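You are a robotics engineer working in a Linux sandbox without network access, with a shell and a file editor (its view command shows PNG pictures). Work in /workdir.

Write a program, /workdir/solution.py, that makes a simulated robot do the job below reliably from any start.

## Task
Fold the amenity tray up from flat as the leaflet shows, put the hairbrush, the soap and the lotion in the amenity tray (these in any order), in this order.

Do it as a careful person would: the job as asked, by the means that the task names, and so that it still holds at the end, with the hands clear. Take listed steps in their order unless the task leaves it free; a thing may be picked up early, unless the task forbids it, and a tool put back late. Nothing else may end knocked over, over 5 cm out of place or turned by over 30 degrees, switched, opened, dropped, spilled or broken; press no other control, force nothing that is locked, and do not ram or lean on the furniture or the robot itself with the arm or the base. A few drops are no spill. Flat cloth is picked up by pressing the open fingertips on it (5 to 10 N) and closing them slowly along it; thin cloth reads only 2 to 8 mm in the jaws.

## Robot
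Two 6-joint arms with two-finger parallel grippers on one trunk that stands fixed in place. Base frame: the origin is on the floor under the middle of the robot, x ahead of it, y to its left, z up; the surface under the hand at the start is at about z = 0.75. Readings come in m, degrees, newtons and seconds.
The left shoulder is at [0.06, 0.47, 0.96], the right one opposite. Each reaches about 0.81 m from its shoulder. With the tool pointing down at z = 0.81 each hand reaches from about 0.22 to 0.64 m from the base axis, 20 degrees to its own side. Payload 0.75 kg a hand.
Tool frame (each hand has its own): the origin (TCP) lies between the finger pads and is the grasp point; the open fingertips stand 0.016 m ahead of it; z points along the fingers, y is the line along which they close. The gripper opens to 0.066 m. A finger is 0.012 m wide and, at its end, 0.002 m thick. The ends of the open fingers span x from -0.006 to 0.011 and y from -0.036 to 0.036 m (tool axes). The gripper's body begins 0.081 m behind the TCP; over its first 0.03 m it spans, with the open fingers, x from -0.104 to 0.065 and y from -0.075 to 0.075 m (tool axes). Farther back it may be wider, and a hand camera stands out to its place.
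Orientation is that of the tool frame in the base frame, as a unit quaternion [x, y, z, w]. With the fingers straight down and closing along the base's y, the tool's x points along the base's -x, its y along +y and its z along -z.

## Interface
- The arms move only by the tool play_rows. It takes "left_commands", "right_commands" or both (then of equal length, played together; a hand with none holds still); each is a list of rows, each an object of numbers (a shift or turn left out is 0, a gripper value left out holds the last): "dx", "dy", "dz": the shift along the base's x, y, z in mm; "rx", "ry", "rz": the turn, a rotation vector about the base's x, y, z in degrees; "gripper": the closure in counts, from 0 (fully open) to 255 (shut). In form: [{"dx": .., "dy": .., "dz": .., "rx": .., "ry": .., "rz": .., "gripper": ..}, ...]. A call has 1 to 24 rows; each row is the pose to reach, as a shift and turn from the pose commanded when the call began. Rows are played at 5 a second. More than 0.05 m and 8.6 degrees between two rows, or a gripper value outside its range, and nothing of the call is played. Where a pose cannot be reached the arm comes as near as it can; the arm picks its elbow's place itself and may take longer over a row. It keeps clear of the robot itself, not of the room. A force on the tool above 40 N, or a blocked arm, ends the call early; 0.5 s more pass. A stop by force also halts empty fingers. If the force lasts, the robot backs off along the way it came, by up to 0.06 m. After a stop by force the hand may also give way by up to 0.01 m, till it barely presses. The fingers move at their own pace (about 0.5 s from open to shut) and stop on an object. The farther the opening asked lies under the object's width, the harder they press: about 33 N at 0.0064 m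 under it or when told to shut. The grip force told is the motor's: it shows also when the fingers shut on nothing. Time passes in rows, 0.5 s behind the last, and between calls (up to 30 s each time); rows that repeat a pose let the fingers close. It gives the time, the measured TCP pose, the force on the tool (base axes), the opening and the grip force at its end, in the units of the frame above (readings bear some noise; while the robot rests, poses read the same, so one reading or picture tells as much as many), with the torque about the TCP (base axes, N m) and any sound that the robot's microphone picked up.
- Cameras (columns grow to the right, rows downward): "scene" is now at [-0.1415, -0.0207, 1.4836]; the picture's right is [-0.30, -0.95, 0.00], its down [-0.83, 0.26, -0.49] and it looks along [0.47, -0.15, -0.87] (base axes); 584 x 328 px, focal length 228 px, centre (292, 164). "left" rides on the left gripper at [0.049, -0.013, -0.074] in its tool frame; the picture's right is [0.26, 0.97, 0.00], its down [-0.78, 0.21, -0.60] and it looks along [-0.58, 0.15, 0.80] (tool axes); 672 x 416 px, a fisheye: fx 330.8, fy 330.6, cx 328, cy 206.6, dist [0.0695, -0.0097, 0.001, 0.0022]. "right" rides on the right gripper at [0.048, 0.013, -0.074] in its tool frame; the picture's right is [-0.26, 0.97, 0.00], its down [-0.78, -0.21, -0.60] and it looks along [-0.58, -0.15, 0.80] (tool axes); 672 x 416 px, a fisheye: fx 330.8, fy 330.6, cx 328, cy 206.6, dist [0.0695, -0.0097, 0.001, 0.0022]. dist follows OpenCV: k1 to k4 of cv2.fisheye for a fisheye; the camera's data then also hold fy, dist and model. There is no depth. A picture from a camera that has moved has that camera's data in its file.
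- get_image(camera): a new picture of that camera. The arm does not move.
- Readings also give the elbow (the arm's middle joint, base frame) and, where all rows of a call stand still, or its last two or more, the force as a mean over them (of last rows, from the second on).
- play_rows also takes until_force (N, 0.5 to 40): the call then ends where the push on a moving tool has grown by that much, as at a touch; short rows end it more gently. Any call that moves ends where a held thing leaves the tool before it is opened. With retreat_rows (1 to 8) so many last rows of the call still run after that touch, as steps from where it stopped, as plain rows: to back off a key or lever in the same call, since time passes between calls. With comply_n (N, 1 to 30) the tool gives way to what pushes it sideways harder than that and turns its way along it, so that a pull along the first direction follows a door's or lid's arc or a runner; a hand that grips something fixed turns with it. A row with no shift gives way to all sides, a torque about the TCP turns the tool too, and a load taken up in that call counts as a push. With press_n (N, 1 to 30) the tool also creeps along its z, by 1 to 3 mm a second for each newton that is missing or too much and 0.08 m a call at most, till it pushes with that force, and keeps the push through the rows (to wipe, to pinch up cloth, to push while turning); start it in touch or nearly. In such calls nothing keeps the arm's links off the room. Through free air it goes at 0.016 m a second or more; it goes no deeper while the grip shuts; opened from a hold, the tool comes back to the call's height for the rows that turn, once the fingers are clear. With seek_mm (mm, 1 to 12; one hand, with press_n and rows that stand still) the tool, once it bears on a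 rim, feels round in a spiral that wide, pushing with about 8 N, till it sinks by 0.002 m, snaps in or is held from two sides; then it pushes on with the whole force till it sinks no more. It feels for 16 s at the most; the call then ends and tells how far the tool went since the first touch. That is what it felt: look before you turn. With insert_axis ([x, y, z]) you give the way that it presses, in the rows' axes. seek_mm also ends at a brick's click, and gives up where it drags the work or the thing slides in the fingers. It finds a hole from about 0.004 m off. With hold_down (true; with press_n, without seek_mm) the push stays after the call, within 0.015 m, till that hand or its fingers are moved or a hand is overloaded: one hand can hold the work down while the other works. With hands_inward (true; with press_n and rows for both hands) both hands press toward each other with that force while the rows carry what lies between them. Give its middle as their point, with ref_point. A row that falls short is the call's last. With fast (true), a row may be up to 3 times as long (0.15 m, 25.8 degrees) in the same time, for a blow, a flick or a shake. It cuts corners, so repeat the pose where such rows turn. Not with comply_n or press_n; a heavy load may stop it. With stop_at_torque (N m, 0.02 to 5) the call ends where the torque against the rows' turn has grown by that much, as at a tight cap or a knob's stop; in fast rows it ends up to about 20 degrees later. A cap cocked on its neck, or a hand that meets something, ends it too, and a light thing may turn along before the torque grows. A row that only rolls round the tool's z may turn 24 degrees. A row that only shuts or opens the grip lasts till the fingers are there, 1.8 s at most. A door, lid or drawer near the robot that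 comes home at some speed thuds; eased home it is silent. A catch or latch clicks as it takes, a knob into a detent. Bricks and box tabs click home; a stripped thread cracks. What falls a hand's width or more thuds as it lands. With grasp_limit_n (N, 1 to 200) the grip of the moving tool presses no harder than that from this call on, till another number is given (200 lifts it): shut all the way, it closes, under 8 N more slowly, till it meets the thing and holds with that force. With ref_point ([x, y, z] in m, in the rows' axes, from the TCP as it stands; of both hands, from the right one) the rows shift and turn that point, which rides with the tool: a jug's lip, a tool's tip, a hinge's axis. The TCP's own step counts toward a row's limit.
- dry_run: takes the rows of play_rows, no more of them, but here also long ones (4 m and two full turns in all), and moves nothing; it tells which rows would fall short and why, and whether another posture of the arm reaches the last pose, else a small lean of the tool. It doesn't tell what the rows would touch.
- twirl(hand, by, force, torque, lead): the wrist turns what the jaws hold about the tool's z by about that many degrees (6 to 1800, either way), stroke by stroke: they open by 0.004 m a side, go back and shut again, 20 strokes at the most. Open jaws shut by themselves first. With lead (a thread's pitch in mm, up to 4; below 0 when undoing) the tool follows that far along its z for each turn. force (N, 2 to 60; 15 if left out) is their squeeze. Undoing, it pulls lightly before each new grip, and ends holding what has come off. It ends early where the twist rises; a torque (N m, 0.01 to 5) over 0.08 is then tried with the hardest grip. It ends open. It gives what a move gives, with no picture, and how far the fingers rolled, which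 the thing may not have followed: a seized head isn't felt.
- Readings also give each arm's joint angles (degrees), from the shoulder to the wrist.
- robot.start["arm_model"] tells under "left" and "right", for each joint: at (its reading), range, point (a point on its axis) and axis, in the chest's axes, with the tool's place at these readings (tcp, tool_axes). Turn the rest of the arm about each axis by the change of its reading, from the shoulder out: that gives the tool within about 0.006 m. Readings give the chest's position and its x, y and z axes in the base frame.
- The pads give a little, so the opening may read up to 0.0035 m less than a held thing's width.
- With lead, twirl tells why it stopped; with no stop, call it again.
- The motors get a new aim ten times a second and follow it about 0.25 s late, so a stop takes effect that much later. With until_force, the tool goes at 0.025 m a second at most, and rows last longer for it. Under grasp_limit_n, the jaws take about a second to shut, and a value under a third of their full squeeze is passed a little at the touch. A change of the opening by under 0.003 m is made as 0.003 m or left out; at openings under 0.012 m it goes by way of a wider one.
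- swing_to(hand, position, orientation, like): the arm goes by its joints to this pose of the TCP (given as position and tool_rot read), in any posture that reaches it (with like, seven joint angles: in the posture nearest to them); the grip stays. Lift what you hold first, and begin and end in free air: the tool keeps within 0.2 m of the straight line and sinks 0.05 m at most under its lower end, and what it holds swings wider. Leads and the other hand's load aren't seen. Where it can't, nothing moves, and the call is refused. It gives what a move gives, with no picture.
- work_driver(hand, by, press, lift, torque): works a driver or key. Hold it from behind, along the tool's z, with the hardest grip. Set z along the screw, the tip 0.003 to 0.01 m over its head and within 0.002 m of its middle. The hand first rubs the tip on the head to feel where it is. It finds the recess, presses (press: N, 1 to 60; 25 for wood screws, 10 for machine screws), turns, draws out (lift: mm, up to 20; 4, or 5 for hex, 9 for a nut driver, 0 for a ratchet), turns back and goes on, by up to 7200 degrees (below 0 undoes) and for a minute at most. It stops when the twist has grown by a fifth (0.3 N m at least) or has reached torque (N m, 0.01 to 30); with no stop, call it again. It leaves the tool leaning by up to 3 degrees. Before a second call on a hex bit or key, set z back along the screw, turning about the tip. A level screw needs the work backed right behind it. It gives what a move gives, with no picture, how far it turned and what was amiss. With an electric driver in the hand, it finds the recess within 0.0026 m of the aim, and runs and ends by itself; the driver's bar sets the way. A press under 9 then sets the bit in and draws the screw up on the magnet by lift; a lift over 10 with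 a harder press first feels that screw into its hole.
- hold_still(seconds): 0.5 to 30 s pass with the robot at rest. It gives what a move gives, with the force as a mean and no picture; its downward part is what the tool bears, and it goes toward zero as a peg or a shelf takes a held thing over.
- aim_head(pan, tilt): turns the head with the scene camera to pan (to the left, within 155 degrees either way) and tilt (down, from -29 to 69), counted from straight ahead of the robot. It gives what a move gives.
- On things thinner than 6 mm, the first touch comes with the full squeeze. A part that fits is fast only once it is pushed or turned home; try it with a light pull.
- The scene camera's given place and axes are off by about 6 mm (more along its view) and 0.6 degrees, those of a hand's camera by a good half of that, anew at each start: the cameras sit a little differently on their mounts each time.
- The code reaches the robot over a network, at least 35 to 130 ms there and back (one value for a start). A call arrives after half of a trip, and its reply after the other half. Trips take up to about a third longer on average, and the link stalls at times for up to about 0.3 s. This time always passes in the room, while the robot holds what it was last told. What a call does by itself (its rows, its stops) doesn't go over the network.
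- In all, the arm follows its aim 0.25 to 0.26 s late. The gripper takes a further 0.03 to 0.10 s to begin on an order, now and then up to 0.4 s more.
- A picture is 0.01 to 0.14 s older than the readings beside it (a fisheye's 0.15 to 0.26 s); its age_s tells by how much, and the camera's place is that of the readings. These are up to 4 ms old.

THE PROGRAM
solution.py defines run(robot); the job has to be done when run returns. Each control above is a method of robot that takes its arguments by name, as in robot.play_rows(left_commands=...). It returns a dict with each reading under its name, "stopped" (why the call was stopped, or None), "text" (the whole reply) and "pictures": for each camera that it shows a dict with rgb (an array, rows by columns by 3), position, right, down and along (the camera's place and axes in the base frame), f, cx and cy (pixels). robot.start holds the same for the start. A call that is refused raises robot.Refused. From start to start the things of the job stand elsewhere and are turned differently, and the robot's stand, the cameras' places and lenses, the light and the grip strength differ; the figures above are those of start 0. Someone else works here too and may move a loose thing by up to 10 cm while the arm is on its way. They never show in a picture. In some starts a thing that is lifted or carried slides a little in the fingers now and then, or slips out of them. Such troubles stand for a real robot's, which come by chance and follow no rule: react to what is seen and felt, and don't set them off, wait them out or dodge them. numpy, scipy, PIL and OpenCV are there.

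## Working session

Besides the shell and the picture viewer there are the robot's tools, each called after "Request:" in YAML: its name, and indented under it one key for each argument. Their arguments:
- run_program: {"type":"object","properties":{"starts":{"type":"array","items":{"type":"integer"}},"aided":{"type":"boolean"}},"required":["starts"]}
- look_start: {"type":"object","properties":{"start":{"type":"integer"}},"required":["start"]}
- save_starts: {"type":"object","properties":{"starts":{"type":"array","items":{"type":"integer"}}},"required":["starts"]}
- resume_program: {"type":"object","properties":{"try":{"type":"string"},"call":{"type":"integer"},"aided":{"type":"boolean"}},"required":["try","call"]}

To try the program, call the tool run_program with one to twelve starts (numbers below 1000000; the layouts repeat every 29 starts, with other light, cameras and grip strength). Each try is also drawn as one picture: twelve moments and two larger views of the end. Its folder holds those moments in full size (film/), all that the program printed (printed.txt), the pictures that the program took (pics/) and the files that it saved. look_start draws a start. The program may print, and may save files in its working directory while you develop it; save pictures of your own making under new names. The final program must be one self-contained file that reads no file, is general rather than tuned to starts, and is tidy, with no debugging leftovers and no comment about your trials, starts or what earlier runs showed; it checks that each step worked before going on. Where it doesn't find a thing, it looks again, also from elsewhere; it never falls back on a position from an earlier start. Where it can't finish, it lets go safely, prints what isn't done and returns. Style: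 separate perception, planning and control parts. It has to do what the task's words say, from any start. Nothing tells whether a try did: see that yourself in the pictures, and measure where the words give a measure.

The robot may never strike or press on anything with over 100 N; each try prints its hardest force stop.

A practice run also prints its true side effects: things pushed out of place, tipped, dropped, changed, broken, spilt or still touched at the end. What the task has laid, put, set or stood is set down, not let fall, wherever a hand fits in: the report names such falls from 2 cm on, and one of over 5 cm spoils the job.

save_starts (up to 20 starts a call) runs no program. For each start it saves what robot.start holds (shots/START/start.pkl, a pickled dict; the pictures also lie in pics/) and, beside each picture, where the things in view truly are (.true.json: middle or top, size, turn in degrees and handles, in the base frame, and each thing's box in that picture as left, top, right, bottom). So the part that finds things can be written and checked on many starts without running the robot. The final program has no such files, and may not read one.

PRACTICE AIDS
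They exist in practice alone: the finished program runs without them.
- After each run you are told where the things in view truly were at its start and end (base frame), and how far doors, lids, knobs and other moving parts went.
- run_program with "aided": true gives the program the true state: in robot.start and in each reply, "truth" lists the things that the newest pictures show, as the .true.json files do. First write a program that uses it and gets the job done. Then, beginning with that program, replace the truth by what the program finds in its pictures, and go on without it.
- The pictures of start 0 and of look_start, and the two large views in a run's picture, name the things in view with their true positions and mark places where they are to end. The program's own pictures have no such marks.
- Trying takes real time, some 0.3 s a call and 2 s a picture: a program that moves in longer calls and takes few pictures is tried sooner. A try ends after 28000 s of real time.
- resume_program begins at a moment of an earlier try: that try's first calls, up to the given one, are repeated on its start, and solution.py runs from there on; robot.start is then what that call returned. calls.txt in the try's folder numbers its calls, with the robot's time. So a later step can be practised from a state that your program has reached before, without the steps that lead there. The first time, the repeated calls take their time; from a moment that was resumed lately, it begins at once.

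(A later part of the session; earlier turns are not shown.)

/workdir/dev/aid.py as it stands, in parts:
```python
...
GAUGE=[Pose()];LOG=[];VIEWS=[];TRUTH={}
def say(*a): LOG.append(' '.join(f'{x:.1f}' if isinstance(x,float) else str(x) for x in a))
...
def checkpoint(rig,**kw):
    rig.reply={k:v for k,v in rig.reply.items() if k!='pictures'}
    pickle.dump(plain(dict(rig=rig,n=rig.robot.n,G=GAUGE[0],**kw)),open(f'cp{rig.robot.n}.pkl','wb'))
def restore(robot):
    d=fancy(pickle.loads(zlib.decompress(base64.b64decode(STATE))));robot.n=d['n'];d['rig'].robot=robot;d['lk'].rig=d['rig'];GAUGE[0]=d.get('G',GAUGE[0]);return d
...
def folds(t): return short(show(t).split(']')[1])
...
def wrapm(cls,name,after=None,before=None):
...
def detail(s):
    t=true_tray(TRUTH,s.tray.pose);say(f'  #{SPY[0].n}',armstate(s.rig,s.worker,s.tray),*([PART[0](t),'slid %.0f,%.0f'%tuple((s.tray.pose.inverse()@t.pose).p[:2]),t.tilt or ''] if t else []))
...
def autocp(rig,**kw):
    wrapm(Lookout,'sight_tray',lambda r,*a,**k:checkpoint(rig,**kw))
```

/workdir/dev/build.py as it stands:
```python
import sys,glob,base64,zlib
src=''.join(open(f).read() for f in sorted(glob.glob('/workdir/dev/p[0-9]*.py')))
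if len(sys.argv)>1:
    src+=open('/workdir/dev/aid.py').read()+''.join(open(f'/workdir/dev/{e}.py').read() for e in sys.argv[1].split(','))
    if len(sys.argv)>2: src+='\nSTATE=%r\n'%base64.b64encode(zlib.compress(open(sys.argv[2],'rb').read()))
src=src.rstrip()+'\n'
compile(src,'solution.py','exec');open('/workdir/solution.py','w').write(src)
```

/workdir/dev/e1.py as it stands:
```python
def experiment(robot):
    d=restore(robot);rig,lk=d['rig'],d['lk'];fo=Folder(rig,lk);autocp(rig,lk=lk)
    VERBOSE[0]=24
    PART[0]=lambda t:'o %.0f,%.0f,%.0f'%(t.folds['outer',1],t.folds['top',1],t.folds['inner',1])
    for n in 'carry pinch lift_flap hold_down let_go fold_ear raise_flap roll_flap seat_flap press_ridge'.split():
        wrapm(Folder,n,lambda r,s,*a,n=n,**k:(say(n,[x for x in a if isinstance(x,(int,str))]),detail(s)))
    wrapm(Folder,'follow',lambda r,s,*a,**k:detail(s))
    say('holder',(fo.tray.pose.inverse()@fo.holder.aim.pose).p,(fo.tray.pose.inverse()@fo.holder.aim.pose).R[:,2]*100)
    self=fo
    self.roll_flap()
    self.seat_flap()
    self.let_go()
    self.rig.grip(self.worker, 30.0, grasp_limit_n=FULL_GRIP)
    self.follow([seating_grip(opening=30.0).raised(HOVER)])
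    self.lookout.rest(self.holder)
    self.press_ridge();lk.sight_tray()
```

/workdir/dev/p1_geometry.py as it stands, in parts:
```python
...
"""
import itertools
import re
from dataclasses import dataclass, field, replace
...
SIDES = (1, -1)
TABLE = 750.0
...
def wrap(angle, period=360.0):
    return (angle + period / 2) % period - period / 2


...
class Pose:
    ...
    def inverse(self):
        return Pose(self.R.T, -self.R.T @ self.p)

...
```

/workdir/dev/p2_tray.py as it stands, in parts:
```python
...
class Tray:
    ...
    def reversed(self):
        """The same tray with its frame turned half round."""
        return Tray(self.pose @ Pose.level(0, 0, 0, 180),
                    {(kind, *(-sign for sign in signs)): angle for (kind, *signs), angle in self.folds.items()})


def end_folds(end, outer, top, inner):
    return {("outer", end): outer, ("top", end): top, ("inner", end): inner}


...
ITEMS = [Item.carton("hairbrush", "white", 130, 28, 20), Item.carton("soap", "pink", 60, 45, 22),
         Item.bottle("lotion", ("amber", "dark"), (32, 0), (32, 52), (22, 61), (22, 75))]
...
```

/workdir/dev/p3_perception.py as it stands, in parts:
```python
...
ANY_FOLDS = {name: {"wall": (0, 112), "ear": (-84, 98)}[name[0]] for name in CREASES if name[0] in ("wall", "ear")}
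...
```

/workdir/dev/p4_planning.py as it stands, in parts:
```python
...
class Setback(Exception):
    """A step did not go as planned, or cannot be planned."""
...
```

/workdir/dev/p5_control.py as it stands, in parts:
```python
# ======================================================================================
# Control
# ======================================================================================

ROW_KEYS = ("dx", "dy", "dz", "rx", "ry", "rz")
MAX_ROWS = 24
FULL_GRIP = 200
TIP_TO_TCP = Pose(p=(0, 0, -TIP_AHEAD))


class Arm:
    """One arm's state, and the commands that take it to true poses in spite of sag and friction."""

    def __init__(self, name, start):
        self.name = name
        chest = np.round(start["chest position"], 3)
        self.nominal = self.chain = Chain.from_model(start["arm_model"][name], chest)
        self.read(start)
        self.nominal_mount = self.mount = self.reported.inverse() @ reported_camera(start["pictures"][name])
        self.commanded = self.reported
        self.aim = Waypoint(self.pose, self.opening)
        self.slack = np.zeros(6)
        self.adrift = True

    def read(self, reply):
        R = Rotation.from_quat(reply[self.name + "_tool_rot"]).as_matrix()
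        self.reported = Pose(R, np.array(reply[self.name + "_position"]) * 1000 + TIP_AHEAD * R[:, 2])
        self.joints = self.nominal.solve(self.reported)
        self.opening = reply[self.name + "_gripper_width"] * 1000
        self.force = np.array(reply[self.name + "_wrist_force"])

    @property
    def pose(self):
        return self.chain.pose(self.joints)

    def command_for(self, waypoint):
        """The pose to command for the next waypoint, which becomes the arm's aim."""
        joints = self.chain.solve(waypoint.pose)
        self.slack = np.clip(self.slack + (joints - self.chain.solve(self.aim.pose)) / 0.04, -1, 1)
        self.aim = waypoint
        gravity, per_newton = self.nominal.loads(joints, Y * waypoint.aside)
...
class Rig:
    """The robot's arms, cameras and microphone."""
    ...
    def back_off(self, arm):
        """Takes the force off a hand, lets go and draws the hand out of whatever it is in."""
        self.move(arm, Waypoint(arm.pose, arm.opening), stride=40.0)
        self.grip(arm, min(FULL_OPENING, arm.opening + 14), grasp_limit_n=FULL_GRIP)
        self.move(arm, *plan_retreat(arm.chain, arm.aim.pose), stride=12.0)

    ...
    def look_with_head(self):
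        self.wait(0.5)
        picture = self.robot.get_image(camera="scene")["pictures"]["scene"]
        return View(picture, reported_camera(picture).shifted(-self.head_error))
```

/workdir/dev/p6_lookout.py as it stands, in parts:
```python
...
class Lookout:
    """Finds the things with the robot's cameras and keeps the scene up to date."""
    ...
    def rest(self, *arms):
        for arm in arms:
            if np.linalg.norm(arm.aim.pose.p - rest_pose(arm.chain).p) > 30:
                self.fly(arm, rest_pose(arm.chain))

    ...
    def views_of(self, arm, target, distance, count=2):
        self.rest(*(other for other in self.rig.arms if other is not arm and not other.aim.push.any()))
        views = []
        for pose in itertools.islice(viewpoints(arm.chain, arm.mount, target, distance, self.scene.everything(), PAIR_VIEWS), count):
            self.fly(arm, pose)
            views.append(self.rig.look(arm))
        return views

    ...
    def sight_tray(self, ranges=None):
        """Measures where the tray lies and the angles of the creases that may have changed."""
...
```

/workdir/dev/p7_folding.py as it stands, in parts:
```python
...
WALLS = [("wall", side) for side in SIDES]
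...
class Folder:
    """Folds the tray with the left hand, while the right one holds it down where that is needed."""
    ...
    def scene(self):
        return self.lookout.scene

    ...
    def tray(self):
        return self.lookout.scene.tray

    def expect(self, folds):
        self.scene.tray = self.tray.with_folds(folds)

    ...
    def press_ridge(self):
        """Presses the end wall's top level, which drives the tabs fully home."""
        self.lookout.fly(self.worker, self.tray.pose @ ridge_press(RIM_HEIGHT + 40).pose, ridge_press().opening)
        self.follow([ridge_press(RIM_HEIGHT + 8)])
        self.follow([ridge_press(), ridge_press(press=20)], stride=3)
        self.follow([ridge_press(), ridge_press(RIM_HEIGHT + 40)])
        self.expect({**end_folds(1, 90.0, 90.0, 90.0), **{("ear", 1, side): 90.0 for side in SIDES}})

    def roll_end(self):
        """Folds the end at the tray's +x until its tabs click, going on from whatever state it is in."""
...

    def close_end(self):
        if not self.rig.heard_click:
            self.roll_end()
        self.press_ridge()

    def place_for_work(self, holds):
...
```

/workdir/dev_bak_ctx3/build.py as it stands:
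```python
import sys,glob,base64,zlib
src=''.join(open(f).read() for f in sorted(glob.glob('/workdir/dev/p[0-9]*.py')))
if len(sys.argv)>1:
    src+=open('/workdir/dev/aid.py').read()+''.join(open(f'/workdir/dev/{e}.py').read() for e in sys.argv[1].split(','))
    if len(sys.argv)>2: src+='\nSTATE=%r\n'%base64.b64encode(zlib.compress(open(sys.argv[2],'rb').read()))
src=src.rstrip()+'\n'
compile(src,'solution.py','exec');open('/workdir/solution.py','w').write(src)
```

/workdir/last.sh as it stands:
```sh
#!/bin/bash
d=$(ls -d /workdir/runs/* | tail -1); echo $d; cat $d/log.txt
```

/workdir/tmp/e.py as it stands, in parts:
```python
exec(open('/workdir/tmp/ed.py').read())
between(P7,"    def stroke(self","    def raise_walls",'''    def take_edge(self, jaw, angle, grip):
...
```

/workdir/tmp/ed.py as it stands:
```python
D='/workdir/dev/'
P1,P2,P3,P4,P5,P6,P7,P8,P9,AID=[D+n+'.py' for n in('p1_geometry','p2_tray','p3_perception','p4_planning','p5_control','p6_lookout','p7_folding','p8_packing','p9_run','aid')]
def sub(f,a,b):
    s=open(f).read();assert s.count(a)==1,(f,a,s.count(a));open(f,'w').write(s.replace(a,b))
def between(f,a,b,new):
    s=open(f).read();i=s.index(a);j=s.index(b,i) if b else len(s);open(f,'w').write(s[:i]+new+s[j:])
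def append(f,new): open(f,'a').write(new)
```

Request:
resume_program:
  try: "072_start0"
  call: 482
  aided: true

```text
start 0: the program ran to its end; ended at 1124 s after 23 calls; force stops 0; side effects: none; picture: runs/075_start0/film.png
truly, at the start (base frame, m): amenity tray middle [0.47, 0.234, 0.751], turned -136.0 degrees; hairbrush middle [0.452, -0.265, 0.768], turned 112.0 degrees; amenity tray inside top [0.473, 0.231, 0.753], turned -136.0 degrees; soap middle [0.39, -0.333, 0.769], turned 112.0 degrees; lotion middle [0.357, -0.25, 0.795], turned 112.0 degrees; amenity tray right front ear middle [0.327, 0.208, 0.751], turned to 0.0 degrees (shut 90.0, open 0.0); amenity tray right outer wall middle [0.382, 0.148, 0.751], turned to 0.0 degrees (shut 90.0, open 0.0); amenity tray right wall top middle [0.363, 0.129, 0.751], turned to -0.0 degrees (shut 90.0, open 0.0); amenity tray right inner wall middle [0.344, 0.111, 0.751], turned to -0.0 degrees (shut 90.0, open 0.0); amenity tray front wall middle [0.412, 0.293, 0.751], turned to -0.0 degrees (shut 90.0, open 0.0); amenity tray right back ear middle [0.441, 0.091, 0.751], turned to -0.0 degrees (shut 90.0, open 0.0); amenity tray back wall middle [0.528, 0.174, 0.751], turned to -0.0 degrees (shut 90.0, open 0.0); toiletries board middle [0.408, -0.283, 0.754], turned 112.0 degrees; amenity tray left front ear middle [0.499, 0.377, 0.751], turned to -0.0 degrees (shut 90.0, open 0.0); amenity tray left outer wall middle [0.558, 0.319, 0.751], turned to 0.0 degrees (shut 90.0, open 0.0); folding leaflet middle [0.635, -0.217, 0.883], turned -89.0 degrees
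truly, at the end (base frame, m): amenity tray middle [0.386, 0.122, 0.751], turned 79.0 degrees; hairbrush middle [0.452, -0.265, 0.768], turned 112.0 degrees; amenity tray inside top [0.382, 0.123, 0.753], turned 79.0 degrees; soap middle [0.39, -0.333, 0.769], turned 112.0 degrees; lotion middle [0.357, -0.25, 0.795], turned 112.0 degrees; amenity tray back wall middle [0.328, 0.133, 0.776], turned to 89.3 degrees (shut 90.0, open 0.0); amenity tray left wall top middle [0.368, 0.029, 0.8], turned to 90.0 degrees (shut 90.0, open 0.0); amenity tray left inner wall middle [0.369, 0.032, 0.776], turned to 89.1 degrees (shut 90.0, open 0.0); amenity tray left outer wall middle [0.367, 0.025, 0.776], turned to 89.4 degrees (shut 90.0, open 0.0); amenity tray front wall middle [0.444, 0.111, 0.776], turned to 89.3 degrees (shut 90.0, open 0.0); amenity tray right wall top middle [0.404, 0.216, 0.799], turned to 90.8 degrees (shut 90.0, open 0.0); amenity tray right inner wall middle [0.403, 0.212, 0.776], turned to 88.4 degrees (shut 90.0, open 0.0); amenity tray right outer wall middle [0.404, 0.219, 0.776], turned to 89.4 degrees (shut 90.0, open 0.0); teaspoon middle [0.335, -0.56, 0.757], turned -82.0 degrees; surface spray bottle trigger middle [0.57, -0.545, 0.93], turned to -0.0 degrees (shut 0.0, open 20.0); left desk drawer middle [0.466, 0.285, 0.628], slid to 0.0 (shut 0.0, open 0.36)
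truly, parts that move: amenity tray right front ear turns from 90 (shut) to 0 (open) degrees: 0 at the start, 0 to 0 on the way, 0 at the end; amenity tray right outer wall turns from 90 (shut) to 0 (open) degrees: 0 at the start, 0 to 90.4 on the way, 89.4 at the end; amenity tray right wall top turns from 90 (shut) to 0 (open) degrees: -0 at the start, -0 to 99.2 on the way, 90.8 at the end; amenity tray right inner wall turns from 90 (shut) to 0 (open) degrees: -0 at the start, -0 to 110.1 on the way, 88.4 at the end; amenity tray front wall turns from 90 (shut) to 0 (open) degrees: -0 at the start, -0 to 89.3 on the way, 89.3 at the end; amenity tray right back ear turns from 90 (shut) to 0 (open) degrees: -0 at the start, -0 to 89.9 on the way, 89.5 at the end; amenity tray back wall turns from 90 (shut) to 0 (open) degrees: -0 at the start, -0 to 89.3 on the way, 89.3 at the end; amenity tray left front ear turns from 90 (shut) to 0 (open) degrees: -0 at the start, -0 to 89.5 on the way, 89.5 at the end
```

```bash
cd /workdir; ./last.sh | cut -c1-190 | tail -12; ls runs/075_start0
```

```text
  #488 tip 95,-3,15 e 0,-3,3 F 2,4,5 w 8.3/0 G 31 o 90,80,100 slid 0,1 
let_go []
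  #490 tip 95,-3,15 e 0,-3,3 F 2,4,6 w 8.3/0 G 31 o 90,80,100 slid 0,1 
  #492 tip 95,-1,85 e 0,-1,-2 F 1,1,-2 w 30.2/30 G 0 o 90,80,99 slid 0,1 
  #496 tip 94,1,60 e 1,1,-0 F -0,-2,1 w 56.3/56 G 0 o 90,80,99 slid 0,1 
  #497 tip 93,0,51 e -0,0,-1 F 0,1,22 w 56.1/56 G 0 o 90,91,89 slid 0,1 
  #497 tip 93,0,51 e -0,0,-1 F 0,1,22 w 56.1/56 G 0 o 90,91,89 slid 0,1 
  #498 tip 93,1,90 e 0,1,-2 F -0,0,-2 w 56.3/56 G 0 o 89,91,88 slid 0,2 
press_ridge []
  #498 tip 93,1,90 e 0,1,-2 F -0,0,-2 w 56.3/56 G 0 o 89,91,88 slid 0,2 
#505 sight 0.000 err [-1.1 -0.2] -0.1 T [392.9 125.9 79.4] W 89,89 +(e nan,nan o 89,91,88) -(e nan,nan o 89,90,89) |  W 90,90 +(e 90,90 o 90,90,90) -(e 90,90 o 90,90,90)
calls 505 real 58.1
calls.txt
cp505.pkl
film
film.png
log.txt
pics
printed.txt
solution.py
views.pkl
```

```bash
cd /workdir; cat > tmp/a.py <<'E'
exec(open('/workdir/tmp/ed.py').read())
open(P9,'w').write('''

# ======================================================================================
# The job
# ======================================================================================

class Job:
    """Takes the steps in their order, and takes a step again, after a fresh look, where it goes amiss."""

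    def __init__(self, robot):
        self.rig = Rig(robot)
        self.lookout = Lookout(self.rig)
        self.folder = Folder(self.rig, self.lookout)

    def persist(self, step, look_again, tries):
        for attempt in range(tries):
            try:
                if attempt:
                    self.withdraw()
                    look_again()
                return step()
            except Setback:
                if attempt == tries - 1:
                    raise

    def withdraw(self):
        """Lets go and takes both hands out of the work."""
        for arm, _ in itertools.product(self.rig.arms, range(3)):
            if arm.pose.p[2] < TABLE + 100:
                with contextlib.suppress(Setback):
                    self.rig.back_off(arm)

    def measure(self):
        self.persist(self.lookout.calibrate, lambda: None, 4)

    def raise_walls(self):
        self.persist(self.folder.raise_walls, lambda: self.lookout.sight_tray(ANY_FOLDS), 5)

    def close_end(self):
        self.folder.begin_end()
        self.persist(self.folder.close_end, self.folder.review_end, 6)
''')
sub(P1,"import itertools\n","import contextlib\nimport itertools\n")
sub(P7,'''    def close_end(self):
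        if not self.rig.heard_click:
            self.roll_end()
        self.press_ridge()
''','''    def begin_end(self):
        """Turns the tray's frame so that the end to be closed next, the nearer one to its work place, is at +x."""
        if self.tray.folds["outer", 1] > 45 or (self.tray.folds["outer", -1] < 45 and abs(wrap(self.tray.pose.yaw - 80)) > 90):
            self.scene.tray = self.tray.reversed()
        self.rig.heard_click = False

    def review_end(self):
        ranges = {**dict.fromkeys(WALLS, (63, 112)), **{("ear", 1, side): (-84, 98) for side in SIDES},
                  **end_folds(1, (0, 91), (0, 98), (0, 112))}
        self.lookout.sight_tray(None if self.rig.heard_click else ranges)

    def close_end(self):
        if not self.rig.heard_click:
            self.roll_end()
        self.press_ridge()
        self.lookout.sight_tray({("outer", 1): (0, 91)})
        if self.tray.folds["outer", 1] < 78:
            self.rig.heard_click = False
            raise Setback("the end has sprung open")
        self.expect({("outer", 1): 90.0})
''')
append(AID,'''def trace(job):
    PART[0]=lambda t:folds(t).split(' -(')[0]
    for n in 'drag carry hold_down fold_ear raise_flap roll_flap seat_flap press_ridge'.split():
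        wrapm(Folder,n,lambda r,s,*a,n=n,**k:(say(n,[x for x in a if isinstance(x,(int,str))]),detail(s),LOG.append(LOG.pop(-2)+LOG.pop())))
    for n in 'raise_walls close_end'.split(): wrapm(Folder,n)
    wrapm(Rig,'back_off',lambda r,s,a:say('backed off',a.name))
    wrapm(Folder,'hold_down',lambda r,s,h:say('  holder',(s.tray.pose.inverse()@s.holder.aim.pose).p,'lean %.0f'%np.degrees(np.arccos(-s.holder.aim.pose.R[2,2])),'F',s.holder.force))
    autocp(job.rig,lk=job.lookout)
def resumed(robot):
    d=restore(robot);job=Job.__new__(Job);job.rig,job.lookout=d['rig'],d['lk'];job.folder=Folder(job.rig,job.lookout);return job
''')
open(D+'e1.py','w').write('''def experiment(robot):
    job=Job(robot);trace(job);lk=job.lookout;rig=job.rig
    job.measure()
    try:
        mid=np.mean([i.pose.p for i in lk.scene.items.values()],axis=0)
        lk.views_of(rig.right,mid,250);T=dict(TRUTH)
        for it in ITEMS:
            if it.name in T: lk.views_of(rig.right,GAUGE[0](np.array(T[it.name]['centre'])*1000),200)
        lk.rest(rig.right)
    except Setback as e: say('views',e)
    checkpoint(rig,lk=lk)
    job.raise_walls();job.close_end();job.close_end();lk.rest(*rig.arms);rig.look_with_head();checkpoint(rig,lk=lk);say('FOLDED')
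''')
E
python3 tmp/a.py; python3 dev/build.py e1; cp -r dev dev_bak_ctx4
```

```text
(no output)
```

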